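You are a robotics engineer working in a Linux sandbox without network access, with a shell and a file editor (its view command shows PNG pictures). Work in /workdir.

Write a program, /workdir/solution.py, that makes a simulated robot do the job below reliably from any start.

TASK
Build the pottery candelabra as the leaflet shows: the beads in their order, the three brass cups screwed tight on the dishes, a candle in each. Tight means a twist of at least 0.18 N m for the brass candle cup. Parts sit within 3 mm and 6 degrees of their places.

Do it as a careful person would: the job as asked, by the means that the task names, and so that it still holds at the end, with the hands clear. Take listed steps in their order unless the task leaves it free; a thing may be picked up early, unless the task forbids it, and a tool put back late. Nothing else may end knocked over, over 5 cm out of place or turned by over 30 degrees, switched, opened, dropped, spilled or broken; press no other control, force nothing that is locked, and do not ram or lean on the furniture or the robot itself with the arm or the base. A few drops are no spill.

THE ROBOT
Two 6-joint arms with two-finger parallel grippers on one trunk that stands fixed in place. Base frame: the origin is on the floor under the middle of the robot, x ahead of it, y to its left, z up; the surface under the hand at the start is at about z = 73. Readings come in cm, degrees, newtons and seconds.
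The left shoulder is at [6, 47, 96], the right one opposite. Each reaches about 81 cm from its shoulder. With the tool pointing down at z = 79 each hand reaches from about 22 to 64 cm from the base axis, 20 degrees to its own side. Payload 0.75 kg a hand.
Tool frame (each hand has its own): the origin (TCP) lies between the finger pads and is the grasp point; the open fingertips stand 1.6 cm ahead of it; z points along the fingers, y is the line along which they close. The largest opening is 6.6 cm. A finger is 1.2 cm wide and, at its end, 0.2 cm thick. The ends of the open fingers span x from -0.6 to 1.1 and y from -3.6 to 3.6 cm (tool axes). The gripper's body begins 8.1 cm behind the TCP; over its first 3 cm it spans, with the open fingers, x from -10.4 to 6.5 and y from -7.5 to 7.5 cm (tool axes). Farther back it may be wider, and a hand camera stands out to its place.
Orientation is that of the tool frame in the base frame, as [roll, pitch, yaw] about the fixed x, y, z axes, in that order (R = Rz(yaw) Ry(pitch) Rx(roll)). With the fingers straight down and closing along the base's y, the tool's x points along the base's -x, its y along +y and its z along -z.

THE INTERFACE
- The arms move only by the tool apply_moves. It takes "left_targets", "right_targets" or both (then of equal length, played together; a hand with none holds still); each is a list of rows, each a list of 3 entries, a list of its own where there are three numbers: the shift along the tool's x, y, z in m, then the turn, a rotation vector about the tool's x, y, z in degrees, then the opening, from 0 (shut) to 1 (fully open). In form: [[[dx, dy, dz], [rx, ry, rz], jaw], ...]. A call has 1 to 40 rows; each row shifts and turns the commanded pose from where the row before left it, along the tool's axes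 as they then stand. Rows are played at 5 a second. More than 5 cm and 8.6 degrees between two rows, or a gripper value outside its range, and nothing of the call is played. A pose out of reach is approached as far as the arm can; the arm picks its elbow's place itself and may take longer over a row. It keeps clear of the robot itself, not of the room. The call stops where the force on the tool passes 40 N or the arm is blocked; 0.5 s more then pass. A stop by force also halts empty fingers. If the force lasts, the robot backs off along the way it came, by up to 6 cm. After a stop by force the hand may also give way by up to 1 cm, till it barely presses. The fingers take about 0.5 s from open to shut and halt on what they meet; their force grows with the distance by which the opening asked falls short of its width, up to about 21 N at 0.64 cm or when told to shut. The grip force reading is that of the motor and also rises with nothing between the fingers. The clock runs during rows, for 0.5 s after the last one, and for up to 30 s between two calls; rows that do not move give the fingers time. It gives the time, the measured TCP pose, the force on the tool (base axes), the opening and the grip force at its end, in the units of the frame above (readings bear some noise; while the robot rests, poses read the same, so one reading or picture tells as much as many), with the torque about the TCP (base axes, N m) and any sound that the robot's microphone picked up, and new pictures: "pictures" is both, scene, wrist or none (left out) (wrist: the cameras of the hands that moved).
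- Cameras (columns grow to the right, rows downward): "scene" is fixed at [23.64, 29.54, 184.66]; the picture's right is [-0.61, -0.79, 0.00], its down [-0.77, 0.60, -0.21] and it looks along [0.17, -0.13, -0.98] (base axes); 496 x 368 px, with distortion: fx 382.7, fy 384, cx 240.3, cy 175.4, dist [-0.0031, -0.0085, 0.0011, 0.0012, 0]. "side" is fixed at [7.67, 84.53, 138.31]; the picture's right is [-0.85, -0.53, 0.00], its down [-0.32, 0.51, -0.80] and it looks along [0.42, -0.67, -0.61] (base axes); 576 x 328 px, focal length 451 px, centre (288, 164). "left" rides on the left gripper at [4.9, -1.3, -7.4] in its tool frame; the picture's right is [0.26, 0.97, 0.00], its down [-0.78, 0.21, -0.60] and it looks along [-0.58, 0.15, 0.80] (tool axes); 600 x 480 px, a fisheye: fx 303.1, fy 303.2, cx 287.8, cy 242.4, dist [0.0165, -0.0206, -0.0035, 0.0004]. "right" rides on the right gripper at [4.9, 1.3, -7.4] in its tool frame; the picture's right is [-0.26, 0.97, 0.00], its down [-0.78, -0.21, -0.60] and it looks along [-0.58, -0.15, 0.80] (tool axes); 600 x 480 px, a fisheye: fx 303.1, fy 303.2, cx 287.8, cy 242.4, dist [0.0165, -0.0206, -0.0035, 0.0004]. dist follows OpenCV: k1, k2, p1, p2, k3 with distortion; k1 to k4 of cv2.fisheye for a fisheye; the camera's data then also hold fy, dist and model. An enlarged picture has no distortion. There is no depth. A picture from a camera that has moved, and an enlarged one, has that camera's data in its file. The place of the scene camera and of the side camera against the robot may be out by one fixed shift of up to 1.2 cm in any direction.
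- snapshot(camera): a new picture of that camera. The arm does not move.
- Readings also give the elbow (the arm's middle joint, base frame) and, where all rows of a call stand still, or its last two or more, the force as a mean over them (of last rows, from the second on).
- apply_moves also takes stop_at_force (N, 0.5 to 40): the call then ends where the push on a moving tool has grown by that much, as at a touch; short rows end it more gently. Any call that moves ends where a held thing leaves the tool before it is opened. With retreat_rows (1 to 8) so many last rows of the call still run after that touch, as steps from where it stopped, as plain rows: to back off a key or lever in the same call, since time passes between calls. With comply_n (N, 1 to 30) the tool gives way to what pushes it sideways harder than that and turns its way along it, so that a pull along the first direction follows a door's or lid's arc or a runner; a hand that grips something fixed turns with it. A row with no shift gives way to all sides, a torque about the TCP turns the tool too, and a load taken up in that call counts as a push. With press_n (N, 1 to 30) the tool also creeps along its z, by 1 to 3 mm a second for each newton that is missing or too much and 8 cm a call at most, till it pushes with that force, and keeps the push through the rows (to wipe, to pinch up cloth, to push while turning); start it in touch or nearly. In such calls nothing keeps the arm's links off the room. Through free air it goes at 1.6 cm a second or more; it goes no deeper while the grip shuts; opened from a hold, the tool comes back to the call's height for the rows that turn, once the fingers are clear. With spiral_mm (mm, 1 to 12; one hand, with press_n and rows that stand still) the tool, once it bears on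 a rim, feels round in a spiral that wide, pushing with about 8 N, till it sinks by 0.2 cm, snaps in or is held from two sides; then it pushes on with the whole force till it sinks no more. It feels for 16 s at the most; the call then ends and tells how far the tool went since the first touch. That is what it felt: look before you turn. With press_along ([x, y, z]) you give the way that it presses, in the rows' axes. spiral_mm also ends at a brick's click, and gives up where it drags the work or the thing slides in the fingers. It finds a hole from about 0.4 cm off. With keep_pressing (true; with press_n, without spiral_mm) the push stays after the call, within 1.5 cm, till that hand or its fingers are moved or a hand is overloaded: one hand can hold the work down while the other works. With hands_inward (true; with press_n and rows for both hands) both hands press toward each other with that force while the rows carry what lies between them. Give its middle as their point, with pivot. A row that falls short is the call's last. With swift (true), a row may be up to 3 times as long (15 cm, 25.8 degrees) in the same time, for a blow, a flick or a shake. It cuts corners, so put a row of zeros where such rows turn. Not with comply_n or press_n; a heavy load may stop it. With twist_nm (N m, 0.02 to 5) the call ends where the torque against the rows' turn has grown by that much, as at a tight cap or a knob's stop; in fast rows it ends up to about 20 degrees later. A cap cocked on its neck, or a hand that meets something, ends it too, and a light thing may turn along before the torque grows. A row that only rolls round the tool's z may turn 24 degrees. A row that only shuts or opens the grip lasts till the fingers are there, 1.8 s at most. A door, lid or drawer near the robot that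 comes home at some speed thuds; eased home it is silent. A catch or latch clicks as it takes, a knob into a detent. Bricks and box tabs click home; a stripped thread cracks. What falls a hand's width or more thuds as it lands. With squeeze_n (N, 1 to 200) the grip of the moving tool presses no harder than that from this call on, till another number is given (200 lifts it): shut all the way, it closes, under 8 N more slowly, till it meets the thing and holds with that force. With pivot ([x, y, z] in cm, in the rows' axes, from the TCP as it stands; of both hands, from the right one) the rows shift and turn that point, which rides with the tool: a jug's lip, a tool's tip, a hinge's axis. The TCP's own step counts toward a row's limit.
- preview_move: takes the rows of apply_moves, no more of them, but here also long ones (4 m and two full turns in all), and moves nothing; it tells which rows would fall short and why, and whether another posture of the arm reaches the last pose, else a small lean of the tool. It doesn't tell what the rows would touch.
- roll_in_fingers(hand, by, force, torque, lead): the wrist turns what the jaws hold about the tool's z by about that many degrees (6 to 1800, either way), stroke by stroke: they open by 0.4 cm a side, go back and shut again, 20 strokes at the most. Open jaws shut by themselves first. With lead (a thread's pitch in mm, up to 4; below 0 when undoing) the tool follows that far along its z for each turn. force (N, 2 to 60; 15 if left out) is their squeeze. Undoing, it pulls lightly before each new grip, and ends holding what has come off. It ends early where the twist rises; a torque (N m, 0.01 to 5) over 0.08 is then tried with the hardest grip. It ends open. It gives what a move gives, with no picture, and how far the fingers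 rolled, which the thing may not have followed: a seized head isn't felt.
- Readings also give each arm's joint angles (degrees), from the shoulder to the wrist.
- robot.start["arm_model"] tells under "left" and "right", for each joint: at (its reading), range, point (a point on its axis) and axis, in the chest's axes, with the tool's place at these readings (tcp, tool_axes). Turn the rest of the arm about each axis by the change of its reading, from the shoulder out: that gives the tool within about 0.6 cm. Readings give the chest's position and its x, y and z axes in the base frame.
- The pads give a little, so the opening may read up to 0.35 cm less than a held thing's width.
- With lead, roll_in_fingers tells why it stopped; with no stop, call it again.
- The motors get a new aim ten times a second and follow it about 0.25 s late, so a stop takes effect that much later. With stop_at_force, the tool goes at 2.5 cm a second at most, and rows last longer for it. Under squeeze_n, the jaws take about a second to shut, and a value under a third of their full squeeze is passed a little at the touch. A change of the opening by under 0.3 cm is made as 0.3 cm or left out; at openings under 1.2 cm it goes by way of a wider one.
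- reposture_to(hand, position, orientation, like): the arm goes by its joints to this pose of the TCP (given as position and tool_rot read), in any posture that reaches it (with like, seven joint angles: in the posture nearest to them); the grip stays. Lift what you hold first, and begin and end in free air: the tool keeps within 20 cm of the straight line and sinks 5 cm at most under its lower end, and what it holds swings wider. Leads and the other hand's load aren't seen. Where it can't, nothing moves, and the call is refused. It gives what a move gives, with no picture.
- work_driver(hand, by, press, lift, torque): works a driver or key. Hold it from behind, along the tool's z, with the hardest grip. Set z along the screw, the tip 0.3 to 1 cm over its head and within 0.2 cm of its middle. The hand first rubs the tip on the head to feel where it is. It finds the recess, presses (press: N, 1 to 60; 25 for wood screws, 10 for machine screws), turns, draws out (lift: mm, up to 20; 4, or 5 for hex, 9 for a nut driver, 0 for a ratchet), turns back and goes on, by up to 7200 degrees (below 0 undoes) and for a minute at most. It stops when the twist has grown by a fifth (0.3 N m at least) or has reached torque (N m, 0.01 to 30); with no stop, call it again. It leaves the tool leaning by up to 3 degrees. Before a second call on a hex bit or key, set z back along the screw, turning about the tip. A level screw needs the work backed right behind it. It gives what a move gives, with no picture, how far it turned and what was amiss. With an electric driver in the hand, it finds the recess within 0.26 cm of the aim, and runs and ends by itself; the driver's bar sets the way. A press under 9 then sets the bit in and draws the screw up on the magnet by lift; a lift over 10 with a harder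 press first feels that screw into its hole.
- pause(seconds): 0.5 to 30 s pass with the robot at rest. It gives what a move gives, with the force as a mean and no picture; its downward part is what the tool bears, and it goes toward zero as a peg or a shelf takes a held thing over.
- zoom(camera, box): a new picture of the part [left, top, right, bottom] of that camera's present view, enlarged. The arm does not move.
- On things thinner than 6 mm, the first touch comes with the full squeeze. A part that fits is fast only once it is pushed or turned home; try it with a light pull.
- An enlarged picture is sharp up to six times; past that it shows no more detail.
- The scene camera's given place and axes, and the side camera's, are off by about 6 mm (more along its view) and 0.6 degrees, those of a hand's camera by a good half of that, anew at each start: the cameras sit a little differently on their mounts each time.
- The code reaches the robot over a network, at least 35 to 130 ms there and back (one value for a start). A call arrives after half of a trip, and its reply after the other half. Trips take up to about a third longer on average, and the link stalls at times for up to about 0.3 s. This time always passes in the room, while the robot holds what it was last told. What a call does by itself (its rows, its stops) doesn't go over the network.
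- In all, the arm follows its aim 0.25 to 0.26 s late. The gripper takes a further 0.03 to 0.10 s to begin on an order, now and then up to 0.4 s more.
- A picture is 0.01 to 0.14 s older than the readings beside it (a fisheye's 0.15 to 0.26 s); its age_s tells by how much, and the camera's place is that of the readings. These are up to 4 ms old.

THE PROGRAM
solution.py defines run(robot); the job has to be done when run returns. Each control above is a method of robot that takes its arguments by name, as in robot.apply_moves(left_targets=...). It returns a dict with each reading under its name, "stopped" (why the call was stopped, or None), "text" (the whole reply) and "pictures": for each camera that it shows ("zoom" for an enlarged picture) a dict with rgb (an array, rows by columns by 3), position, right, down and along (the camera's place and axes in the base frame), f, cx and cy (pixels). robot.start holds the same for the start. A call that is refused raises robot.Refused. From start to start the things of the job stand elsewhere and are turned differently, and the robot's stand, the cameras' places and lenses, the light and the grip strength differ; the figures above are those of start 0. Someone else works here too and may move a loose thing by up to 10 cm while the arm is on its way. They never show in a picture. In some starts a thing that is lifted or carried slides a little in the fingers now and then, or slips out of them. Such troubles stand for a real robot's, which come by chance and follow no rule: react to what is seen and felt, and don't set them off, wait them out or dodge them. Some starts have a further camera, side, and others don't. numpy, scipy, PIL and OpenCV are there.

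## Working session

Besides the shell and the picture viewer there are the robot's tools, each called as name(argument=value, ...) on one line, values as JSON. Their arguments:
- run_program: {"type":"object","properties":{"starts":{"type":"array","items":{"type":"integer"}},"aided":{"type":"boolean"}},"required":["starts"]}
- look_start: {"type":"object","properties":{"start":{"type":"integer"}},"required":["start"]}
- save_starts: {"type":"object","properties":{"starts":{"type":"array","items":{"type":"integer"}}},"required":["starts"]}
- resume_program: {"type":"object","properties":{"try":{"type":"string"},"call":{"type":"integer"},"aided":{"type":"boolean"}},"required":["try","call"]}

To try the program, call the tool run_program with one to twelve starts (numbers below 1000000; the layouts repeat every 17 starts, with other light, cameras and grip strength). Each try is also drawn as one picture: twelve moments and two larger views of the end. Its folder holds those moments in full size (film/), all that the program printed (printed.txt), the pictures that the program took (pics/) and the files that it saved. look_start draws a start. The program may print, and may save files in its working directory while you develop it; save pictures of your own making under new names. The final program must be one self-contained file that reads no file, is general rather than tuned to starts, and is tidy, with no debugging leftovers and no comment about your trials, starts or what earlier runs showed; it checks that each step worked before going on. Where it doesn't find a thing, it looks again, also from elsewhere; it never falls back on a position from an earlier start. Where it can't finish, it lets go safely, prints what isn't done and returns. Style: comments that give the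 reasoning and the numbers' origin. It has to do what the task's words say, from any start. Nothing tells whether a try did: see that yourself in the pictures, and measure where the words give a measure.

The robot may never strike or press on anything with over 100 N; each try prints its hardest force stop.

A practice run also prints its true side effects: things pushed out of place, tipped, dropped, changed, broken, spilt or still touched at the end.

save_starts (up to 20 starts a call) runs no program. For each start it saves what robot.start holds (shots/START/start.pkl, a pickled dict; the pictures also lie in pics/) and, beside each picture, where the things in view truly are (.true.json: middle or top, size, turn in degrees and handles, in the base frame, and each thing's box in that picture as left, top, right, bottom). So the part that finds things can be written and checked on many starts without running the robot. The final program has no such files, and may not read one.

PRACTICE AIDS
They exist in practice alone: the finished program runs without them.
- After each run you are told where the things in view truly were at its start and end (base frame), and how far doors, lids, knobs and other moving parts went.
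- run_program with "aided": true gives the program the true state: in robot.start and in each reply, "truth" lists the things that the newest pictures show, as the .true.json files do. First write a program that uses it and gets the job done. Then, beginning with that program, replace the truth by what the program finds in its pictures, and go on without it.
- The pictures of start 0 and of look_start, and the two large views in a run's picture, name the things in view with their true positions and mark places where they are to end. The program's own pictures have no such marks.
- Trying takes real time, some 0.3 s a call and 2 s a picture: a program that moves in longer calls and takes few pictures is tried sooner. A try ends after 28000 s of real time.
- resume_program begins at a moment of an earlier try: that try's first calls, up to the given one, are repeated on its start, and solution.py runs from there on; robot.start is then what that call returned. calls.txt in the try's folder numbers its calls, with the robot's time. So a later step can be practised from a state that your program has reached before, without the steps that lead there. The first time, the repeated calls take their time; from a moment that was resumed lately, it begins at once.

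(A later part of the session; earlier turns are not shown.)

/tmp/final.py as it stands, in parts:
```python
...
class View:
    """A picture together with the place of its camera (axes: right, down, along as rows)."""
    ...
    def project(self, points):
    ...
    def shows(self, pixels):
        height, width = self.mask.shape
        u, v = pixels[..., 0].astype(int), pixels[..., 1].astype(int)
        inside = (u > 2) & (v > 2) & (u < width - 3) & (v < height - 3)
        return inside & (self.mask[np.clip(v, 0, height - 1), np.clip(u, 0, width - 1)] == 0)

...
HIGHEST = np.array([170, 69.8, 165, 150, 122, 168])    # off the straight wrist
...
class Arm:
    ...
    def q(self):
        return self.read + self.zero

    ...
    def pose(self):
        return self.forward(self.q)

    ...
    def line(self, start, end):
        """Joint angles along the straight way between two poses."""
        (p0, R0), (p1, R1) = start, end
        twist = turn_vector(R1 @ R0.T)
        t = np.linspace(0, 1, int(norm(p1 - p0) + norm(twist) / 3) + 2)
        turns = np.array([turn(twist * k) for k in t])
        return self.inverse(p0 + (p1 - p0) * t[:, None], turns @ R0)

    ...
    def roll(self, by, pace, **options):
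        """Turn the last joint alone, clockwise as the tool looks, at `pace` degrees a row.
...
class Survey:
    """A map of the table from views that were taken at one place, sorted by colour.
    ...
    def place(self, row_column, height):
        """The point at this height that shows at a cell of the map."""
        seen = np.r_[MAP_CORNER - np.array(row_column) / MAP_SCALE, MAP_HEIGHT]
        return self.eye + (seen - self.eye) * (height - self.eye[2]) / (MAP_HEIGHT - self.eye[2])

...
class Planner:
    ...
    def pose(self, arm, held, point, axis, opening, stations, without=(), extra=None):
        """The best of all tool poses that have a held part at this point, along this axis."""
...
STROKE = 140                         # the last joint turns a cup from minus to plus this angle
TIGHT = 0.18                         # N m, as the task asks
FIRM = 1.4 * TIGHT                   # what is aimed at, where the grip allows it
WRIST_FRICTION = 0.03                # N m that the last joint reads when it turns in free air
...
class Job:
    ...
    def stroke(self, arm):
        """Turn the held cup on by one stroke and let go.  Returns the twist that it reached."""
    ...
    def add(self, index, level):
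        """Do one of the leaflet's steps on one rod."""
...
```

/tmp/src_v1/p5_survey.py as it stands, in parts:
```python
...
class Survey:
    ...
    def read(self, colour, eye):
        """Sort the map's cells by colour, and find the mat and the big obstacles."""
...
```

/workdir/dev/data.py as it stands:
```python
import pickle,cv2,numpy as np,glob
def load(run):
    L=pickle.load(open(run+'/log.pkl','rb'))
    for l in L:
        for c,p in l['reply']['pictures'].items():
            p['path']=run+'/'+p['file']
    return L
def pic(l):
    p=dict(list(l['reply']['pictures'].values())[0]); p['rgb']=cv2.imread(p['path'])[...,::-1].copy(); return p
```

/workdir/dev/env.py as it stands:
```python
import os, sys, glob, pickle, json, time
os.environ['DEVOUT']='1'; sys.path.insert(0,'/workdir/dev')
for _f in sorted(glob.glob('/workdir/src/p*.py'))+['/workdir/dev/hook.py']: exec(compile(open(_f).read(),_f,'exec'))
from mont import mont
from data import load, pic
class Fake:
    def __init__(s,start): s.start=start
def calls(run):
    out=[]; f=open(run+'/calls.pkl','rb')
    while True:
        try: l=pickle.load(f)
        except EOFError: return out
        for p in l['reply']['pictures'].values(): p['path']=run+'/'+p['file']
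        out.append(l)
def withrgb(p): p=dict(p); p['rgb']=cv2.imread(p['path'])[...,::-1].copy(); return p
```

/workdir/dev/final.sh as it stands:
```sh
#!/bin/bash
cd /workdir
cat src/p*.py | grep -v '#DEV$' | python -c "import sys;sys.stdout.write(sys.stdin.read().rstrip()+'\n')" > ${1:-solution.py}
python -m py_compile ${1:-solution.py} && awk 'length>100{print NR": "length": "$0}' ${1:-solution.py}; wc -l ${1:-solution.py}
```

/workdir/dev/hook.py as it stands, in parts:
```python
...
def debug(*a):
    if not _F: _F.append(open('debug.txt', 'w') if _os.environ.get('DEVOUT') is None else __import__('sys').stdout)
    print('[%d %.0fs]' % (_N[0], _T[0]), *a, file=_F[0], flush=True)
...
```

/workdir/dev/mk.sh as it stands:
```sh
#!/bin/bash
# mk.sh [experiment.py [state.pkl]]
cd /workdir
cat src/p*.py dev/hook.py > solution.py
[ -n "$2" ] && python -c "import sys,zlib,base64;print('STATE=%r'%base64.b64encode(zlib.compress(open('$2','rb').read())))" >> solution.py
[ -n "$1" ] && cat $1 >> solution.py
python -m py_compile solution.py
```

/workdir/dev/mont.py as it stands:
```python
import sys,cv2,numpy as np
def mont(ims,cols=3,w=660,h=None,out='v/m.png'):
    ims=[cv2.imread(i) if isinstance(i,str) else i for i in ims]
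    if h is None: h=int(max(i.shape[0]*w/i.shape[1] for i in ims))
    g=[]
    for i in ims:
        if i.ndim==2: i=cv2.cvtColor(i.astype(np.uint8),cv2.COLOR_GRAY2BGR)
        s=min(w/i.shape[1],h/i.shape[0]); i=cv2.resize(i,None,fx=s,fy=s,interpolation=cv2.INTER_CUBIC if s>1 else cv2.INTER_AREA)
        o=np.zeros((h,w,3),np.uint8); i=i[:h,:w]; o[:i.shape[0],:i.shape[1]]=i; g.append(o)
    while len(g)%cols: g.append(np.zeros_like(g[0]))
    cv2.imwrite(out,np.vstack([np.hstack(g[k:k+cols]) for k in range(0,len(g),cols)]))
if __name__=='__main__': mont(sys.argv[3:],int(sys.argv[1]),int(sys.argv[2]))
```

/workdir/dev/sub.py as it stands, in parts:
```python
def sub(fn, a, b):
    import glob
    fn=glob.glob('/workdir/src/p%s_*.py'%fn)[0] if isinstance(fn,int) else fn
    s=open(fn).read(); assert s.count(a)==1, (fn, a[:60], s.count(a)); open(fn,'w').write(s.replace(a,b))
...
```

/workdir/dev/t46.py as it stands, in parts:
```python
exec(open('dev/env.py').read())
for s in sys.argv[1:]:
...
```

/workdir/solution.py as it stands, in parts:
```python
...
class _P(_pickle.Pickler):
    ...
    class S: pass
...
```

```bash
cd /workdir && cat > dev/tw1.py <<'EOF'
import numpy as np, pickle
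def run(robot):
    LOG=[]; S=dict(jaw=0.56,tag='')
    def rec(r):
        LOG.append((S['tag'], r['left_joint angles'][6], r['left_moment'][2], r['left_finger_gap'], r['left_grasp_force'], r['left_position'][2], r['left_tool_rot'][2], r['stopped'])); return r
    def go(deg, pace=3, n=1, **k):
        c=int(abs(deg)/pace)+1
        r=rec(robot.apply_moves(left_targets=[[[0,0,0],[0,0,deg/c],S['jaw']]]*c, pictures='none', **k))
        m=[r['left_moment'][2]]
        for _ in range(n-1): m.append(rec(robot.pause(seconds=0.5))['left_moment'][2])
        return np.mean(m)
    def grip(j, sq=None):
        S['jaw']=j; k={} if sq is None else dict(squeeze_n=sq)
        t=S['tag']; S['tag']='grip'
        rec(robot.apply_moves(left_targets=[[[0,0,0],[0,0,0],j]]*6, pictures='none', **k)); S['tag']=t
    def q6(): return -LOG[-1][1]
    def wind(to):
        grip(0.56); t=S['tag']; S['tag']='wind'; go(to-q6(), 24); S['tag']=t
    def undo(tag):
        grip(0.56); grip(0,200); S['tag']=tag+' undo'
        for _ in range(30): go(-0.5,n=3)
        for _ in range(15): go(-1.5,n=3)
        S['tag']='free'; go(-15)
    def save(): pickle.dump(LOG,open('log.pkl','wb'))
    grip(0,200); S['tag']='free'; go(215,12); print(LOG[-1])
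    wind(-60); grip(0,200)
    for target in (0.21,0.30):
        S['tag']='cal%.2f tighten'%target
        for _ in range(120):
            if go(0.7,n=3)>target: break
        undo('cal%.2f'%target); save(); wind(-60); grip(0,200)
    for rep in range(2):
        for name in ('steps','sweep','slow'):
            wind(-60+7*rep); grip(0,20); S['tag']='%s%d tighten'%(name,rep)
            go(100,12,twist_nm=0.12)
            if name=='steps':
                for _ in range(16): go(2.5)
            elif name=='sweep': go(40,12)
            else: go(40,1)
            undo('%s%d'%(name,rep)); save()
    grip(0.56)
EOF
cp dev/tw1.py solution.py; python -c "
import pickle
f=open('runs/027_start270/calls.pkl','rb')
for i in range(400):
    d=pickle.load(f)
    if 385<=i<=397: r=d['reply']; print(i,d['call'],r['left_joint angles'],r['left_moment'],r['left_finger_gap'],r['left_tool_rot'])
"
```

```text
385 apply_moves [55.2, 30.9, 0.0, 86.0, 1.1, 63.5, 141.7] [-0.01, -0.03, 0.06] 3.7 [179.0, -0.2, -92.9]
386 apply_moves [55.1, 30.6, 0.0, 86.0, 0.8, 62.9, 141.9] [0.04, 0.08, -0.02] 3.7 [179.8, -0.8, -92.9]
387 apply_moves [55.1, 30.6, 0.0, 86.0, 1.0, 63.5, 141.9] [-0.02, -0.05, 0.05] 3.7 [179.2, -0.5, -92.7]
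388 apply_moves [55.1, 30.5, 0.0, 86.0, 1.2, 63.7, 141.8] [-0.08, -0.16, -0.03] 2.7 [179.0, -0.4, -92.7]
389 apply_moves [55.1, 30.5, 0.0, 86.0, 1.2, 63.7, 141.8] [0.14, 0.12, -0.05] 2.7 [179.0, -0.4, -92.7]
390 apply_moves [55.0, 30.5, 0.0, 86.3, 1.5, 63.2, -106.2] [-0.19, -0.06, -0.17] 2.7 [179.7, 1.3, 19.5]
391 apply_moves [55.0, 30.5, 0.0, 86.3, 1.5, 63.2, -107.2] [0.0, 0.08, 0.22] 2.7 [179.6, 1.4, 18.6]
392 apply_moves [55.0, 30.5, 0.0, 86.3, 1.5, 63.2, -109.3] [0.04, 0.08, 0.25] 2.7 [179.6, 1.3, 16.5]
393 apply_moves [55.0, 30.5, 0.0, 86.3, 1.5, 63.2, -112.4] [0.24, 0.04, 0.24] 2.7 [179.5, 1.3, 13.3]
394 apply_moves [55.0, 30.5, 0.0, 86.3, 1.5, 63.2, -114.4] [-0.01, 0.04, 0.33] 2.7 [179.4, 1.3, 11.4]
395 apply_moves [55.0, 30.5, 0.0, 86.3, 1.5, 63.2, -117.0] [0.1, 0.07, 0.26] 2.7 [179.4, 1.2, 8.8]
396 apply_moves [54.9, 30.5, 0.0, 86.3, 1.7, 63.2, -119.4] [0.08, 0.09, 0.34] 2.68 [179.3, 1.3, 6.5]
397 apply_moves [54.9, 30.5, 0.0, 86.3, 1.4, 63.0, -120.1] [0.01, 0.07, 0.03] 3.69 [179.2, 1.0, 5.7]
```

resume_program(try="027_start270", call=387)

```text
start 270: the program crashed; ended at 1971 s after 1139 calls; force stops 0; side effects: candle cup2 is still touched; picture: runs/028_start270/film.png
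truly, at the start (base frame, cm): candelabra base middle [50.1, -4.1, 80.3], turned -88.0 degrees; diamond bead middle [37.7, 0.8, 74.6], turned 80.0 degrees; ball bead middle [56.0, -59.4, 74.9], turned -78.0 degrees; disc bead middle [66.5, 25.5, 74.6], turned 112.0 degrees; drip dish middle [52.5, -38.5, 74.5], turned -90.0 degrees; beeswax candle middle [63.0, -1.5, 77.3], turned 143.0 degrees; ball bead middle [46.5, 16.1, 75.5], turned 121.0 degrees; disc bead middle [60.0, -22.1, 74.6], turned 124.0 degrees; barrel bead middle [42.8, 28.3, 76.4], turned -40.0 degrees; drip dish middle [23.8, -32.8, 73.6], turned 50.0 degrees; beeswax candle middle [68.6, -21.6, 77.3], turned -85.0 degrees; diamond bead middle [61.5, -49.7, 75.1], turned 86.0 degrees; ball bead middle [65.5, -12.8, 75.5], turned 58.0 degrees; disc bead middle [31.3, -49.4, 73.7], turned 40.0 degrees; drip dish middle [56.1, 18.1, 74.5], turned -67.0 degrees; beeswax candle middle [50.3, 29.3, 77.3], turned 19.0 degrees
truly, at the end (base frame, cm): candelabra base middle [29.6, -1.4, 79.4], turned -107.0 degrees; diamond bead middle [26.7, -10.9, 76.2], turned -180.0 degrees; ball bead middle [32.7, 8.2, 79.0], turned -53.0 degrees; disc bead middle [29.6, -1.4, 78.9], turned 100.0 degrees; drip dish middle [26.6, -11.0, 82.6], turned -40.0 degrees; beeswax candle middle [63.0, -1.5, 77.3], turned 143.0 degrees; ball bead middle [26.7, -10.9, 79.0], turned 80.0 degrees; disc bead middle [32.6, 8.2, 81.3], turned 139.0 degrees; barrel bead middle [29.6, -1.3, 82.1], turned -67.0 degrees; drip dish middle [29.5, -1.4, 85.2], turned -36.0 degrees; beeswax candle middle [68.6, -21.6, 77.3], turned -85.0 degrees; diamond bead middle [32.6, 8.1, 76.2], turned 103.0 degrees; ball bead middle [29.6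, -1.4, 76.6], turned -179.0 degrees; disc bead middle [26.6, -11.0, 81.3], turned -145.0 degrees; drip dish middle [32.7, 8.2, 82.6], turned -95.0 degrees; beeswax candle middle [50.3, 29.3, 77.3], turned 19.0 degrees
('free', -72.7, 0.07, 2.7, 32.9, 85.37, 52.9, None)
Traceback (most recent call last):
  File "solution.py", line 39, in run
    else: go(40,1)
          ~~^^^^^^
  File "solution.py", line 8, in go
    r=rec(robot.apply_moves(left_targets=[[[0,0,0],[0,0,deg/c],S['jaw']]]*c, pictures='none', **k))
          ~~~~~~~~~~~~~~~~~^^^^^^^^^^^^^^^^^^^^^^^^^^^^^^^^^^^^^^^^^^^^^^^^^^^^^^^^^^^^^^^^^^^^^^^
Refused: the rows must be a list of 1 to 40 entries
```

```bash
cd /workdir; cat > dev/tw_plot.py <<'EOF'
import pickle,sys,numpy as np,cv2
L=pickle.load(open(sys.argv[1],'rb'))
tags=[]
for l in L:
    if l[0] not in tags and ('tighten' in l[0] or 'undo' in l[0] or 'more' in l[0]): tags.append(l[0])
names=[]
for t in tags:
    if t.split()[0] not in names: names.append(t.split()[0])
W,H=620,300
tiles=[]
for n in names:
    im=np.full((H,W,3),255,np.uint8)
    pts=[(l[0].split()[1],-l[1],l[2]) for l in L if l[0].split()[0]==n and len(l[0].split())>1]
    end=[p[1] for p in pts if p[0]=='tighten'][-1]
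    X=lambda a:int((a-end+50)*W/70); Y=lambda m:int(H/2-m*H/0.9)
    for m in np.arange(-.4,.41,.1): cv2.line(im,(0,Y(m)),(W,Y(m)),(220,220,220) if abs(m)>.01 else (0,0,0)); cv2.putText(im,'%.1f'%m,(0,Y(m)),0,.35,(0,0,0))
    for a in range(-50,21,10): cv2.line(im,(X(end+a),0),(X(end+a),H),(220,220,220)); cv2.putText(im,str(a),(X(end+a),H-3),0,.35,(0,0,0))
    for k,a,m in pts: cv2.circle(im,(X(a),Y(m)),2,{'tighten':(200,0,0),'undo':(0,0,220),'more':(0,160,0)}[k],-1)
    cv2.putText(im,n,(40,20),0,.6,(0,0,0)); tiles.append(im)
if len(tiles)%2: tiles.append(tiles[0]*0+255)
cv2.imwrite('v/tw.png',np.vstack([np.hstack(tiles[i:i+2]) for i in range(0,len(tiles),2)]))
EOF
python dev/tw_plot.py runs/028_start270/log.pkl
```

```text
(no output)
```

View /workdir/v/tw.png

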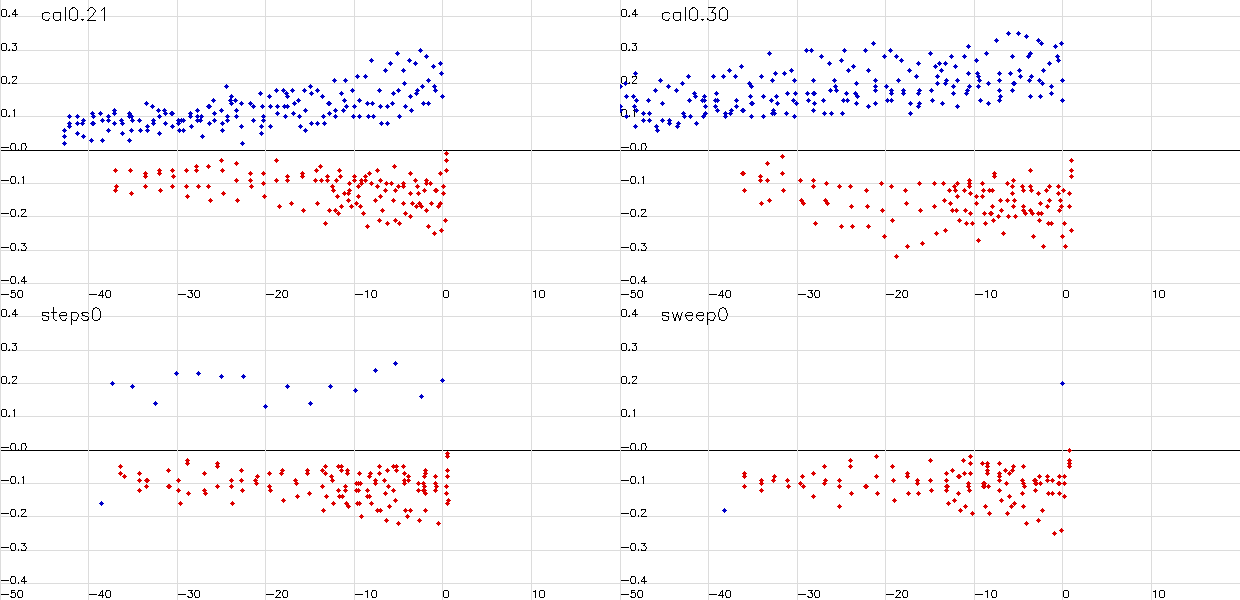

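```bash
cd /workdir && cat > dev/tw_p2.py <<'EOF'
import pickle,sys,numpy as np
np.set_printoptions(precision=2,suppress=True,linewidth=220)
L=pickle.load(open(sys.argv[1],'rb'))
tags=[]
for l in L:
    if l[0] not in tags and ('tighten' in l[0] or 'undo' in l[0]): tags.append(l[0])
for t in tags:
    a=np.array([(-l[1],l[2],l[3],l[4],l[5]) for l in L if l[0]==t])
    print(t,len(a),'q',a[0,0],a[-1,0],'grip',a[:,3].mean().round(1))
    if len(a)%3==0 and len(a)>30:
        b=a.reshape(-1,3,5); n=len(b)//5*5
        b=(b[-n:] if 'tighten' in t else b[:n]).reshape(-1,5,3,5).mean(1)
        print('   q ',b[:,0,0])
        for k in range(3): print('   m%d'%k,b[:,k,1])
        print('   creep',b[:,1,0]-b[:,0,0], b[:,2,0]-b[:,1,0])
    else: print('   q',a[:,0]); print('   m',a[:,1])
EOF
python dev/tw_p2.py runs/028_start270/log.pkl; ls -la --time-style=full-iso runs/028_start270 | head; tail -3 runs/028_start270/calls.txt
```

```text
cal0.21 tighten 186 q -59.5 -16.8 grip 33.0
   q  [-56.76 -53.14 -49.6  -46.02 -42.64 -39.28 -35.68 -32.42 -29.02 -25.56 -21.96 -18.56]
   m0 [0.08 0.1  0.12 0.1  0.14 0.15 0.16 0.18 0.18 0.21 0.26 0.27]
   m1 [0.06 0.08 0.08 0.09 0.09 0.11 0.12 0.12 0.12 0.13 0.16 0.2 ]
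   m2 [0.08 0.07 0.07 0.08 0.09 0.08 0.11 0.09 0.12 0.1  0.12 0.16]
   creep [0.1  0.04 0.1  0.06 0.12 0.12 0.1  0.12 0.12 0.18 0.18 0.18] [0.   0.02 0.   0.04 0.02 0.02 0.02 0.04 0.04 0.08 0.08 0.08]
cal0.21 undo 135 q -16.4 -53.8 grip 33.0
   q  [-16.98 -19.34 -21.96 -24.62 -27.08 -29.62 -35.4  -42.92 -50.4 ]
   m0 [-0.18 -0.19 -0.19 -0.19 -0.16 -0.19 -0.15 -0.14 -0.1 ]
   m1 [-0.12 -0.11 -0.13 -0.11 -0.11 -0.1  -0.08 -0.07 -0.07]
   m2 [-0.09 -0.12 -0.1  -0.08 -0.1  -0.08 -0.08 -0.06 -0.08]
   creep [-0.18 -0.16 -0.22 -0.26 -0.18 -0.24 -0.2  -0.16 -0.08] [-0.04 -0.16 -0.06 -0.04 -0.1  -0.08 -0.04 -0.02  0.  ]
cal0.30 tighten 360 q -59.8 23.0 grip 33.0
   q  [-58.6  -55.   -51.62 -48.2  -44.72 -41.   -37.4  -34.   -30.36 -27.04 -23.76 -19.98 -16.6  -13.3   -9.74  -6.28  -2.8    0.52   4.12   7.78  11.04  14.5   18.08  21.46]
   m0 [0.07 0.09 0.09 0.11 0.12 0.12 0.13 0.13 0.13 0.18 0.18 0.19 0.18 0.22 0.24 0.25 0.26 0.25 0.25 0.26 0.28 0.26 0.32 0.31]
   m1 [0.08 0.08 0.09 0.08 0.09 0.1  0.1  0.09 0.1  0.13 0.11 0.12 0.12 0.14 0.14 0.17 0.16 0.2  0.19 0.2  0.2  0.21 0.22 0.22]
   m2 [0.08 0.07 0.08 0.07 0.08 0.08 0.06 0.07 0.08 0.1  0.1  0.09 0.13 0.12 0.13 0.13 0.14 0.16 0.16 0.15 0.18 0.16 0.21 0.2 ]
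   creep [0.   0.02 0.08 0.06 0.12 0.04 0.08 0.12 0.1  0.1  0.12 0.12 0.14 0.12 0.16 0.16 0.16 0.24 0.22 0.18 0.16 0.16 0.14 0.18] [0.04 0.02 0.   0.   0.   0.04 0.04 0.04 0.   0.04 0.02 0.08 0.02 0.08 0.08 0.08 0.1  0.08 0.08 0.04 0.06 0.08 0.12 0.06]
cal0.30 undo 135 q 24.0 -13.2 grip 33.0
   q  [23.38 20.8  18.34 15.8  13.42 10.94  5.68 -2.02 -9.78]
   m0 [-0.2  -0.24 -0.18 -0.21 -0.19 -0.21 -0.28 -0.21 -0.14]
   m1 [-0.15 -0.18 -0.13 -0.15 -0.16 -0.15 -0.18 -0.13 -0.09]
   m2 [-0.11 -0.13 -0.11 -0.11 -0.12 -0.11 -0.11 -0.12 -0.06]
   creep [-0.12 -0.14 -0.12 -0.2  -0.14 -0.16 -0.26 -0.18 -0.16] [-0.04 -0.08 -0.04 -0.06 -0.04 -0.08 -0.08 -0.08 -0.06]
steps0 tighten 17 q -36.7 1.8 grip 18.7
   q [-36.7 -35.5 -33.2 -30.7 -28.3 -25.8 -23.2 -20.7 -18.2 -15.7 -13.2 -10.9  -8.1  -5.8  -3.5  -0.6   1.8]
   m [-0.16  0.2   0.19  0.14  0.23  0.23  0.22  0.22  0.13  0.19  0.14  0.19  0.18  0.24  0.26  0.16  0.21]
steps0 undo 135 q 2.4 -34.6 grip 33.0
   q  [  1.86  -0.68  -3.14  -5.64  -8.14 -10.6  -16.18 -23.66 -31.  ]
   m0 [-0.13 -0.16 -0.17 -0.17 -0.17 -0.15 -0.12 -0.13 -0.11]
   m1 [-0.09 -0.1  -0.11 -0.1  -0.1  -0.08 -0.09 -0.08 -0.09]
   m2 [-0.08 -0.09 -0.06 -0.09 -0.09 -0.07 -0.08 -0.06 -0.09]
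   creep [-0.08 -0.1  -0.14 -0.16 -0.12 -0.1  -0.12 -0.08 -0.18] [ 0.   -0.02 -0.06 -0.04 -0.02 -0.02 -0.06 -0.02  0.  ]
sweep0 tighten 2 q -14.9 23.3 grip 18.4
   q [-14.9  23.3]
   m [-0.18  0.2 ]
sweep0 undo 135 q 24.1 -12.7 grip 33.0
   q  [23.52 21.14 18.44 15.9  13.54 11.22  5.62 -1.94 -9.26]
   m0 [-0.11 -0.18 -0.16 -0.14 -0.13 -0.15 -0.13 -0.13 -0.1 ]
   m1 [-0.08 -0.1  -0.1  -0.08 -0.08 -0.1  -0.08 -0.08 -0.09]
   m2 [-0.06 -0.09 -0.06 -0.06 -0.07 -0.07 -0.06 -0.07 -0.1 ]
   creep [-0.08 -0.14 -0.12 -0.1  -0.12 -0.14 -0.12 -0.08 -0.08] [ 0.   -0.06 -0.04 -0.06 -0.02 -0.12 -0.02  0.   -0.04]
total 1412
drwxr-xr-x  3 agent agent    4096 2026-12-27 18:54:59.886894987 +0000 .
drwxr-xr-x 92 agent agent    4096 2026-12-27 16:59:26.395206362 +0000 ..
-rw-r--r--  1 agent agent   33357 1970-01-01 00:00:00.000000000 +0000 calls.txt
drwxr-xr-x  2 agent agent    4096 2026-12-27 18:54:59.750894993 +0000 film
-rw-r--r--  1 agent agent 1311838 1970-01-01 00:00:00.000000000 +0000 film.png
-rw-r--r--  1 agent agent   70750 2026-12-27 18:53:00.608119209 +0000 log.pkl
-rw-r--r--  1 agent agent     860 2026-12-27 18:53:15.962899654 +0000 printed.txt
-rw-r--r--  1 agent agent    1882 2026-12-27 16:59:26.400827352 +0000 solution.py
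1523 1965.7 s apply_moves
1524 1968.0 s apply_moves
1525 1970.5 s apply_moves
```

```bash
cd /workdir && grep -h "stroke\|steps\|=====.*cup" runs/027_start261/debug.txt runs/027_start264/debug.txt runs/022_start5/debug.txt | cut -c1-200; sed -n 455,515p src/p8_job.py
```

```text
[326 616s] ===== put a cup on rod 1
[347 660s] stroke 0.06 turned 280.5 [23.77 20.2  85.24] [-1.2, -0.3, 3.8] 2.73
[357 680s] stroke 0.11 turned 277.6 [23.74 20.21 85.09] [-4.0, 0.3, 3.3] 2.73
[365 695s] stroke 0.12 turned 279.2 [23.75 20.2  85.09] [1.4, 1.3, 4.2] 2.76
[372 709s] stroke -0.13 turned 255.2 [23.88 20.2  84.96] [0.6, 0.7, 0.1] 2.76
[388 722s]   steps [-0.13  0.14  0.25  0.15  0.18  0.15  0.15  0.18  0.21  0.23  0.23  0.2   0.22  0.2   0.26  0.23  0.15] reached 0.197
[395 732s] stroke -0.11 turned 8.9 [23.86 20.31 84.79] [0.1, 0.8, 0.3] 2.76
[411 744s]   steps [-0.11  0.21  0.18  0.22  0.2   0.19  0.24  0.17  0.16  0.17  0.25  0.28  0.2   0.2   0.17  0.17  0.18] reached 0.213
[418 752s] stroke -0.13 turned 9.7 [23.83 20.22 84.83] [0.4, 0.8, -0.1] 2.73
[434 764s]   steps [-0.13  0.15  0.14  0.22  0.27  0.26  0.24  0.24  0.19  0.22  0.23  0.08  0.11  0.2   0.12  0.2   0.17] reached 0.227
[436 768s] ===== put a cup on rod 3
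[480 844s] stroke 0.09 turned 279.1 [32.07  1.99 85.61] [0.1, -0.5, 1.0] 2.73
[491 866s] stroke 0.07 turned 279.6 [32.14  1.96 85.51] [0.4, 1.0, 4.4] 2.73
[502 883s] stroke 0.11 turned 278.4 [32.09  2.05 84.84] [1.6, 2.6, 5.0] 2.73
[511 901s] stroke -0.13 turned 244.9 [32.11  2.02 85.46] [0.3, 0.8, 0.1] 2.73
[527 914s]   steps [-0.13  0.19  0.19  0.19  0.13  0.2   0.17  0.22  0.23  0.23  0.23  0.15  0.21  0.21  0.21  0.04  0.16] reached 0.199
[537 926s] stroke -0.15 turned 15.5 [32.14  1.89 85.02] [0.8, 0.7, 0.5] 2.73
[553 938s]   steps [-0.15  0.22  0.15  0.2   0.2   0.16  0.14  0.16  0.16  0.06  0.09  0.01  0.09  0.11  0.06  0.13  0.08] reached 0.160
[564 950s] stroke -0.14 turned 42.5 [31.55  1.99 84.83] [0.2, 0.2, -0.7] 2.76
[580 962s]   steps [-0.14  0.22  0.22  0.17  0.16  0.19  0.15  0.22  0.29  0.22  0.22  0.18  0.18  0.19  0.2   0.13  0.17] reached 0.212
[590 973s] stroke -0.14 turned 4.0 [31.88  1.75 84.95] [-0.4, -1.5, -0.1] 2.76
[606 985s]   steps [-0.14  0.13  0.2   0.2   0.24  0.24  0.2   0.19  0.17  0.21  0.27  0.27  0.2   0.21  0.19  0.21  0.16] reached 0.220
[608 989s] ===== put a cup on rod 2
[666 1097s] stroke 0.03 turned 280.3 [27.88 10.93 88.23] [0.3, -0.3, 2.0] 2.73
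[674 1117s] stroke 0.13 turned 278.0 [28.01 10.91 87.73] [-1.7, 1.2, 3.2] 2.73
[681 1133s] stroke 0.08 turned 278.7 [27.95 10.93 87.62] [-0.2, 0.6, 2.6] 2.73
[689 1148s] stroke -0.12 turned 254.3 [27.97 10.92 87.62] [-0.8, 0.9, -0.1] 2.73
[705 1161s]   steps [-0.12  0.24  0.18  0.17  0.16  0.16  0.2   0.15  0.15  0.25  0.24  0.24  0.24  0.3   0.27  0.21  0.26] reached 0.239
[716 1174s] stroke -0.21 turned 16.8 [27.7  10.51 87.29] [0.6, -4.7, -0.4] 2.7
[732 1186s]   steps [-0.21  0.14  0.17  0.06  0.04  0.16  0.05  0.12  0.14  0.09  0.08  0.05  0.1   0.27  0.27  0.27  0.27] reached 0.242
[306 525s] ===== put a cup on rod 1
[338 596s] stroke 0.05 turned 279.7 [32.75 12.69 85.51] [-0.3, 0.8, 4.4] 2.74
[348 614s] stroke 0.10 turned 278.1 [32.83 12.71 85.64] [-0.1, 0.2, 6.3] 2.7
[358 631s] stroke 0.07 turned 279.4 [32.82 12.67 85.54] [-1.3, 2.3, 7.1] 2.74
[368 648s] stroke -0.15 turned 254.1 [32.82 12.68 84.87] [-1.4, -0.3, -0.2] 2.74
[382 658s]   steps [-0.15  0.27  0.22  0.22  0.21  0.15  0.19  0.19  0.13  0.16  0.21  0.25  0.32  0.25  0.31] reached 0.262
[384 662s] ===== put a cup on rod 3
[405 707s] stroke 0.04 turned 279.2 [28.77 -6.76 85.34] [-0.5, -0.7, 4.2] 2.74
[416 727s] stroke 0.05 turned 280.8 [28.86 -6.99 85.48] [-1.3, -2.6, 1.9] 2.74
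[423 741s] stroke 0.05 turned 279.0 [28.85 -7.   85.18] [-1.1, -3.0, 3.0] 2.74
[432 758s] stroke -0.18 turned 248.0 [28.88 -6.95 85.21] [-0.3, 0.0, 0.6] 2.74
[448 770s]   steps [-0.18  0.21  0.26  0.23  0.17  0.17  0.15  0.16  0.16  0.2   0.13  0.21  0.2   0.19  0.27  0.29  0.26] reached 0.243
[455 780s] stroke -0.16 turned 12.4 [29.09 -6.87 85.16] [0.3, 0.0, -0.5] 2.74
[471 793s]   steps [-0.16  0.18  0.27  0.24  0.14  0.21  0.27  0.12  0.19  0.13  0.04  0.1   0.12 -0.04  0.14  0.03  0.06] reached 0.200
[482 804s] stroke -0.15 turned 15.2 [28.81 -6.88 85.11] [0.4, 0.1, 0.4] 2.74
[498 816s]   steps [-0.15  0.22  0.22  0.19  0.16  0.13  0.11  0.13  0.25  0.23  0.24  0.14  0.23  0.21  0.19  0.23  0.17] reached 0.210
[500 820s] ===== put a cup on rod 2
[521 861s] stroke 0.03 turned 279.1 [30.89  2.96 88.04] [-0.6, -3.1, 1.8] 2.74
[530 878s] stroke 0.08 turned 280.4 [30.9   2.9  88.61] [2.4, 3.9, 3.1] 2.7
[537 894s] stroke 0.04 turned 279.3 [30.91  2.91 87.72] [-0.5, 0.3, 4.4] 2.74
[546 910s] stroke -0.19 turned 252.5 [30.92  2.9  88.15] [-0.9, -1.0, -0.3] 2.7
[562 922s]   steps [-0.19  0.2   0.19  0.16  0.16  0.17  0.19  0.22  0.23  0.23  0.24  0.22  0.16  0.25  0.25  0.25  0.13] reached 0.219
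[571 935s] stroke -0.17 turned 7.3 [30.78  2.85 87.42] [-2.1, -1.2, -1.6] 2.74
[587 947s]   steps [-0.17  0.19  0.18  0.18  0.18  0.16  0.18  0.17  0.12  0.16  0.2   0.22  0.25  0.22  0.23  0.22  0.16] reached 0.203
[325 581s] ===== put a cup on rod 1
[360 644s] stroke 0.09 turned 282.8 [32.14 20.22 85.25] [0.5, 0.5, 1.7] 2.74
[371 664s] stroke 0.09 turned 278.2 [31.88 20.29 85.31] [-1.9, 1.0, 3.8] 2.74
[381 682s] stroke 0.07 turned 280.4 [31.92 20.26 85.48] [-1.8, 3.5, 8.4] 2.74
[390 699s] stroke -0.16 turned 275.6 [31.97 20.28 84.92] [0.7, -0.8, 0.4] 2.74
[402 708s]   steps [-0.16  0.12  0.16  0.18  0.16  0.21  0.26  0.21  0.19  0.18  0.17  0.17  0.15] reached 0.196
[411 720s] stroke -0.15 turned 3.6 [31.92 20.34 85.11] [0.2, 0.4, 0.5] 2.74
[427 733s]   steps [-0.15  0.16  0.19  0.09  0.22  0.2   0.25  0.25  0.26  0.23  0.21  0.2   0.18  0.21  0.21  0.17  0.16] reached 0.224
[429 737s] ===== put a cup on rod 3
[449 777s] stroke 0.07 turned 278.9 [34.28  0.32 85.29] [-0.6, -0.8, 4.6] 2.74
[458 794s] stroke 0.06 turned 278.5 [34.26  0.36 85.6 ] [1.5, -0.1, 5.8] 2.74
[469 813s] stroke 0.06 turned 279.0 [34.29  0.4  84.97] [1.1, 2.3, 2.9] 2.74
[479 830s] stroke 0.17 turned 278.7 [34.29  0.22 85.41] [2.0, 2.5, 5.1] 2.74
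[490 839s]   steps [0.17 0.16 0.19 0.22 0.25 0.17 0.18 0.2  0.22 0.23 0.15 0.15] reached 0.191
[499 852s] stroke -0.21 turned 3.8 [34.3   0.36 84.56] [0.5, 1.0, 2.3] 2.74
[515 864s]   steps [-0.21  0.21  0.21  0.25  0.21  0.24  0.28  0.18  0.16  0.17  0.23  0.14  0.18  0.07  0.01  0.09  0.19] reached 0.213
[517 868s] ===== put a cup on rod 2
[734 1212s] stroke 0.09 turned 280.4 [32.17  9.75 87.79] [-0.1, 2.2, 3.6] 2.74
[745 1232s] stroke 0.09 turned 280.0 [32.07  9.74 88.12] [-2.7, 5.5, 9.5] 2.74
[756 1251s] stroke 0.06 turned 277.9 [32.02  9.79 87.69] [-3.1, 3.3, 7.9] 2.74
[763 1265s] stroke -0.22 turned 247.6 [32.16  9.78 87.52] [1.6, -0.1, 2.2] 2.74
[779 1278s]   steps [-0.22  0.14  0.27  0.2   0.17  0.19  0.24  0.26  0.23  0.26  0.23  0.21  0.25  0.32  0.1   0.13  0.17] reached 0.229
    # ---- the cups

    @staticmethod
    def wound_back(arm, p, R):
        """The tool's axes with the last joint turned back to the beginning of a stroke."""
        return arm.forward(np.r_[arm.inverse(p, R)[:5], -STROKE * arm.sign])[1]

    def stroke(self, arm):
        """Turn the held cup on by one stroke and let go.  Returns the twist that it reached."""
        q6 = arm.q[5]  #DEV
        twists = [arm.roll(STROKE - arm.sign * arm.q[5], 12, twist_nm=0.12)]
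        debug('stroke %.2f' % twists[0], 'turned %.1f' % (arm.sign * (arm.q[5] - q6)), arm.pose[0], arm.reply[arm.side + '_wrist_force'], arm.opening)  #DEV
        reached = 0.0
        if arm.reply['stopped'] or twists[0] > 0.15:
            # At its seat it is turned on in small steps.  The fingers slip on it from 0.2 to
            # 0.35 N m and would walk off it in a long slide, hence no more than 40 degrees.
            # One reading scatters by 0.035 N m, so three are averaged.
            while len(twists) < 17 and arm.sign * arm.q[5] < HIGHEST[5] - 3 and reached < FIRM:
                twists.append(arm.roll(2.5, 3))
                if len(twists) > 3:
                    reached = max(reached, np.mean(twists[-3:]) - WRIST_FRICTION)
            debug('  steps', np.array(twists), 'reached %.3f' % reached)  #DEV
        # The fingers open under load: to take the strain off first might twist the cup back.
        arm.held = None
        arm.grip(open_for('cup', 0.5))
        return reached

    def tighten(self, index):
        """Screw down the cup that sits on a rod, stroke by stroke, until it is tight."""
        base, held = self.base, gripped('cup', 0)
        stack = base.stacks[index]
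        stack.pop()
        plans = [self.plan.mount(arm, held, index) for arm in self.arms]
        stack.append('cup')
        plan = min(plans, key=lambda plan: plan.cost + 100 * plan.arm.parked)
        arm = plan.arm
        if not plan.possible:
            raise Trouble('no hand can get at the cup from above')
        if norm(arm.pose[0] - plan.p) > 2:
            self.use(arm)
            arm.jaw = open_for('cup', 1.0) / FULL_OPENING
            p = base.p + base.R @ (base.top(index) + 5 * UP)
            self.bring(arm, p, self.wound_back(arm, p, plan.R), picture=False)
        firmest = [0.0, 0.0]
        for _ in range(10):
            arm.roll(-STROKE - arm.sign * arm.q[5], 24)
            arm.follow([], picture=True, free=False)
            fit, _, axis = self.look_at_top(arm, index)
            if fit.score < 0.45:
                return False
            R = swing(arm.pose[1][:, 2], -axis) @ arm.pose[1]
            arm.move(fit.p - R @ held.p, R, pace=0.8)
            arm.settle(held.p, fit.p, axis, 0.07)
            self.close_on(arm, 2 * held.shape.radius, 'cup')
            arm.move(arm.pose[0] - 0.1 * axis, pace=1, free=False)
            firmest = sorted(firmest + [self.stroke(arm)])[-2:]
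            base.loosen([0.1, 0.1, 0.02, 0.1, 0.1, 2.0])
            # A twist that is only just enough has to be reached with two grips, to rule out noise.
            if firmest[1] >= FIRM or firmest[0] > TIGHT + 0.02:
                print(f'The cup on rod {index + 1} has taken a twist of {firmest[1]:.2f} N m.')
                self.withdraw(arm, picture=True)
```

```bash
cd /workdir && cp -r src dev/src_028 && python - <<'EOF'
exec(open('/workdir/dev/sub.py').read())
s=open('src/p8_job.py').read()
a=s.index("    def stroke(self, arm):"); b=s.index("        # The fingers open under load")
s=s[:a]+'''    def stroke(self, arm, seated=False):
        """Turn the held cup on by one stroke and let go.  Returns the twist that it reached."""
        if not seated:               # a stop by torque comes late and then turns the cup back a bit
            q6 = arm.q[5]  #DEV
            twist = arm.roll(STROKE - arm.sign * arm.q[5], 12, twist_nm=0.12)
            debug('stroke %.2f' % twist, 'turned %.1f' % (arm.sign * (arm.q[5] - q6)), arm.pose[0], arm.reply[arm.side + '_wrist_force'], arm.opening)  #DEV
            seated = arm.reply['stopped'] or twist > SEATED
        # At its seat it is turned on in small steps.  The fingers slip on it from 0.2 to 0.35 N m
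        # and would walk off it in a long slide, hence no more than 40 degrees.
        twists, reached = [], 0.0
        while (seated and reached < FIRM and len(twists) < 16
               and arm.sign * arm.q[5] < HIGHEST[5] - 3):
            twists.append(arm.roll(2.5, 3))
            if len(twists) >= 3:     # one reading scatters by 0.035 N m
                reached = max(reached, np.mean(twists[-3:]) - WRIST_FRICTION)
        debug('  steps', np.array(twists), 'reached %.3f' % reached)  #DEV
'''+s[b:]
s=s.replace('''        firmest = [0.0, 0.0]
        for _ in range(10):''','''        twist, firmest = 0.0, [0.0, 0.0]
        for _ in range(10):''')
s=s.replace('''            firmest = sorted(firmest + [self.stroke(arm)])[-2:]
''','''            twist = self.stroke(arm, twist > SEATED)
            firmest = sorted(firmest + [twist])[-2:]
''')
s=s.replace('''TIGHT = 0.18                         # N m, as the task asks
''','''SEATED = 0.15                        # N m; a cup that runs freely takes under 0.1
TIGHT = 0.18                         # N m, as the task asks
''')
open('src/p8_job.py','w').write(s)
s=open('src/p7_plan.py').read()
open('src/p7_plan.py','w').write(s.rstrip('\n')+'\n\n\n')
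EOF
bash dev/final.sh /tmp/final.py; python dev/lint.py /tmp/final.py; grep -n -B4 -A3 "^# -----" /tmp/final.py | grep -c . ; python - <<'EOF'
import json,glob,collections
for s in list(range(17))+list(range(102,119)):
    names=collections.Counter()
    for f in glob.glob('/workdir/shots/%d/**/*scene*.true.json'%s,recursive=True)+glob.glob('/workdir/shots/%d/*scene*.true.json'%s):
        d=json.load(open(f)); d=d if isinstance(d,list) else d.get('things',d)
        names=collections.Counter(t['name'] for t in d)
    if s<17: print(s,dict(names))
EOF
```

```text
2094 /tmp/final.py
unused globals set()
undefined top self
undefined top index
unused in hides {'eye'}
unused attrs set()
80
0 {'candelabra base': 1, 'diamond bead': 2, 'ball bead': 3, 'disc bead': 3, 'drip dish': 3, 'beeswax candle': 3, 'barrel bead': 1}
1 {'candelabra base': 1, 'diamond bead': 2, 'ball bead': 3, 'disc bead': 3, 'drip dish': 3, 'beeswax candle': 3, 'barrel bead': 1}
2 {'candelabra base': 1, 'diamond bead': 2, 'ball bead': 3, 'disc bead': 3, 'drip dish': 3, 'beeswax candle': 3, 'barrel bead': 1}
3 {'candelabra base': 1, 'diamond bead': 2, 'ball bead': 3, 'disc bead': 3, 'drip dish': 3, 'beeswax candle': 3, 'barrel bead': 1}
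4 {'candelabra base': 1, 'diamond bead': 2, 'ball bead': 3, 'disc bead': 3, 'drip dish': 3, 'beeswax candle': 3, 'barrel bead': 1}
5 {'candelabra base': 1, 'diamond bead': 2, 'ball bead': 3, 'disc bead': 3, 'drip dish': 3, 'beeswax candle': 3, 'barrel bead': 1}
6 {'candelabra base': 1, 'diamond bead': 2, 'ball bead': 3, 'disc bead': 3, 'drip dish': 3, 'beeswax candle': 3, 'barrel bead': 1}
7 {'candelabra base': 1, 'diamond bead': 2, 'ball bead': 3, 'disc bead': 3, 'drip dish': 3, 'beeswax candle': 3, 'barrel bead': 1}
8 {'candelabra base': 1, 'diamond bead': 2, 'ball bead': 3, 'disc bead': 3, 'drip dish': 3, 'beeswax candle': 3, 'barrel bead': 1}
9 {'candelabra base': 1, 'diamond bead': 2, 'ball bead': 3, 'disc bead': 3, 'drip dish': 3, 'beeswax candle': 3, 'barrel bead': 1}
10 {'candelabra base': 1, 'diamond bead': 2, 'ball bead': 3, 'disc bead': 3, 'drip dish': 3, 'beeswax candle': 3, 'barrel bead': 1}
11 {'candelabra base': 1, 'diamond bead': 2, 'ball bead': 3, 'disc bead': 3, 'drip dish': 3, 'beeswax candle': 3, 'barrel bead': 1}
12 {'candelabra base': 1, 'diamond bead': 2, 'ball bead': 3, 'disc bead': 3, 'drip dish': 3, 'beeswax candle': 3, 'barrel bead': 1}
13 {'candelabra base': 1, 'diamond bead': 2, 'ball bead': 3, 'disc bead': 3, 'drip dish': 3, 'beeswax candle': 3, 'barrel bead': 1}
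14 {'candelabra base': 1, 'diamond bead': 2, 'ball bead': 3, 'disc bead': 3, 'drip dish': 3, 'beeswax candle': 3, 'barrel bead': 1}
15 {'candelabra base': 1, 'diamond bead': 2, 'ball bead': 3, 'disc bead': 3, 'drip dish': 3, 'beeswax candle': 3, 'barrel bead': 1}
16 {'candelabra base': 1, 'diamond bead': 2, 'ball bead': 3, 'disc bead': 3, 'drip dish': 3, 'beeswax candle': 3, 'barrel bead': 1}
```

```bash
cd /workdir && python - <<'EOF'
import glob,cv2,numpy as np,pickle
exec(open('dev/env.py').read())
tiles_out=[]
seen=set()
for d in sorted(glob.glob('runs/02[2-7]_start*'),reverse=True):
    st=int(d.split('start')[1])
    if st%17 in seen: continue
    try:
        f=open(d+'/calls.pkl','rb'); T=[]
        while len(T)<9:
            c=pickle.load(f)
            if c['call']=='zoom':
                p=dict(c['reply']['pictures']['zoom']); p['rgb']=cv2.imread(d+'/'+p['file'])[...,::-1].copy()
                T.append(View(p,np.array(p['position']),np.array([p[k] for k in ('right','down','along')])))
    except Exception as e: print(d,e); continue
    S=Survey(T); rc=np.argwhere(S.leaflet>0)
    if not len(rc): print(d,'no leaflet'); continue
    c=S.place(rc.mean(0),75)
    g=np.mgrid[13:-13:-.1,16:-16:-.1]; P=np.dstack([c[0]+g[0],c[1]+g[1],np.full(g[0].shape,75.)])
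    im=np.zeros(P.shape,np.uint8)
    for t in T:
        px=t.project(P).astype(np.float32); m=t.shows(px); im[m]=cv2.remap(t.rgb,px,None,cv2.INTER_CUBIC)[m]
    im=im[...,::-1].copy(); cv2.putText(im,str(st),(5,20),0,.6,(0,0,255),2); tiles_out.append(im); seen.add(st%17)
print(sorted(seen))
while len(tiles_out)%5: tiles_out.append(tiles_out[0]*0)
cv2.imwrite('v/m.png',np.vstack([np.hstack(tiles_out[i:i+5]) for i in range(0,len(tiles_out),5)]))
EOF
```

```text
[0, 1, 2, 3, 4, 5, 6, 7, 8, 9, 10, 11, 12, 13, 14, 15, 16]
```

View /workdir/v/m.png

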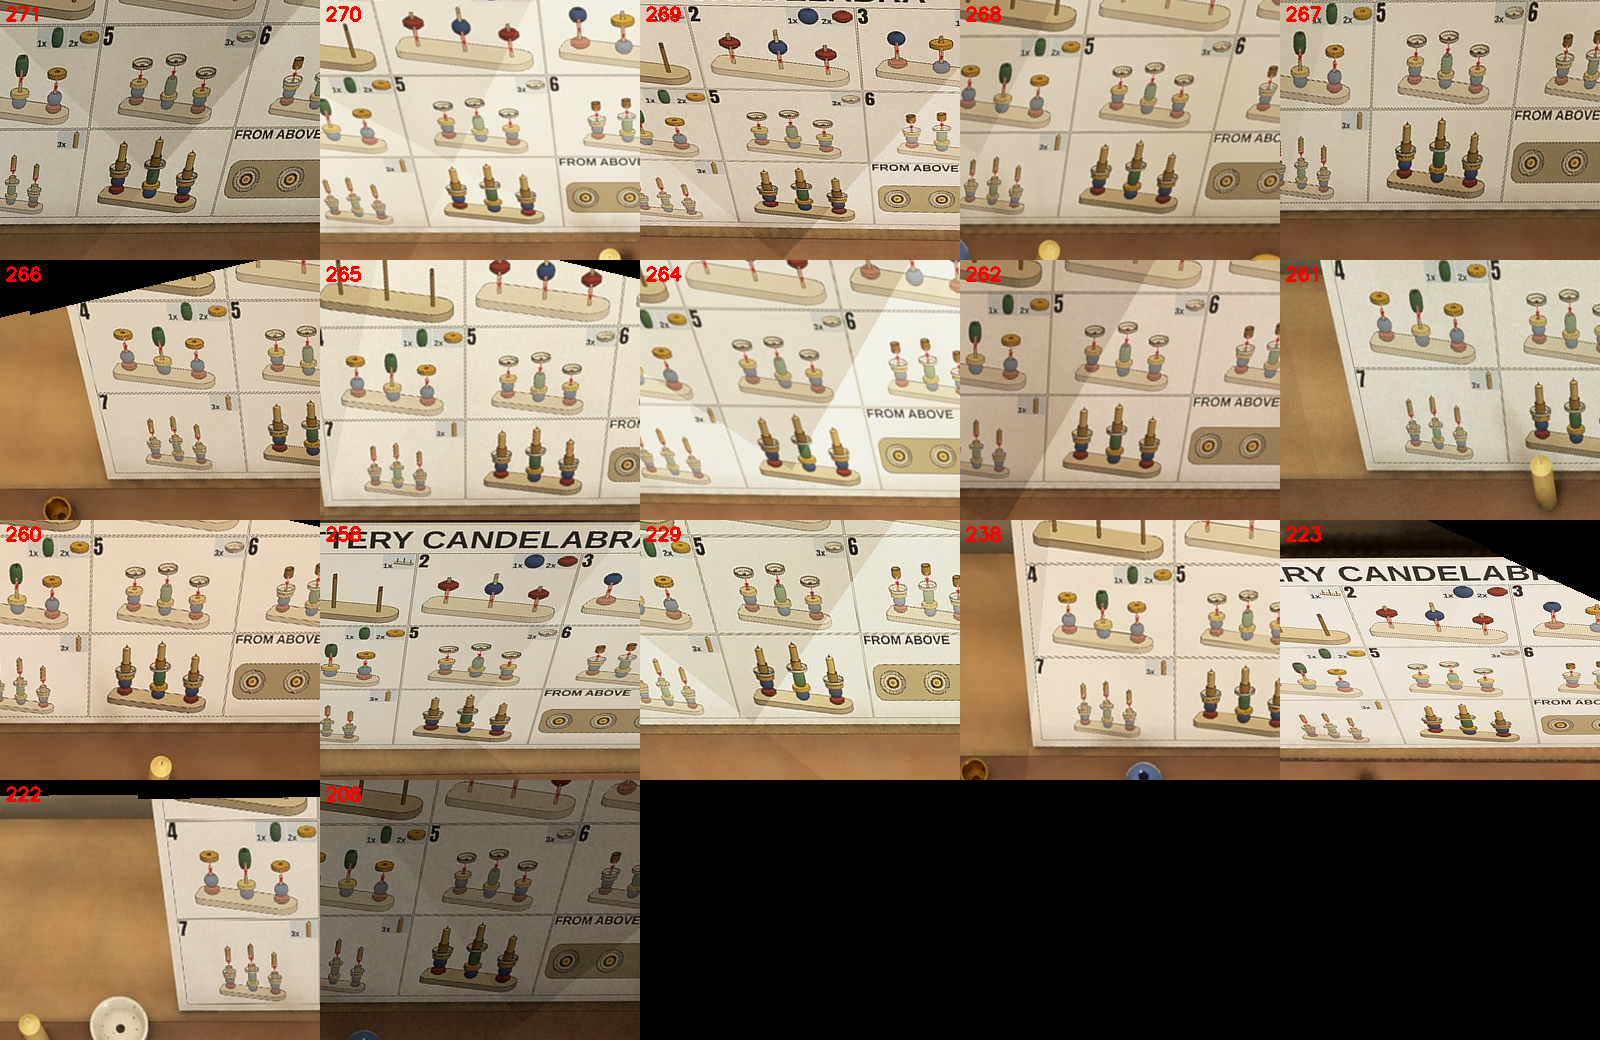

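```bash
cd /workdir && bash dev/mk.sh && df -h /workdir | tail -1
```

```text
/dev/vda        252G  9.4G   72G  12% /
```

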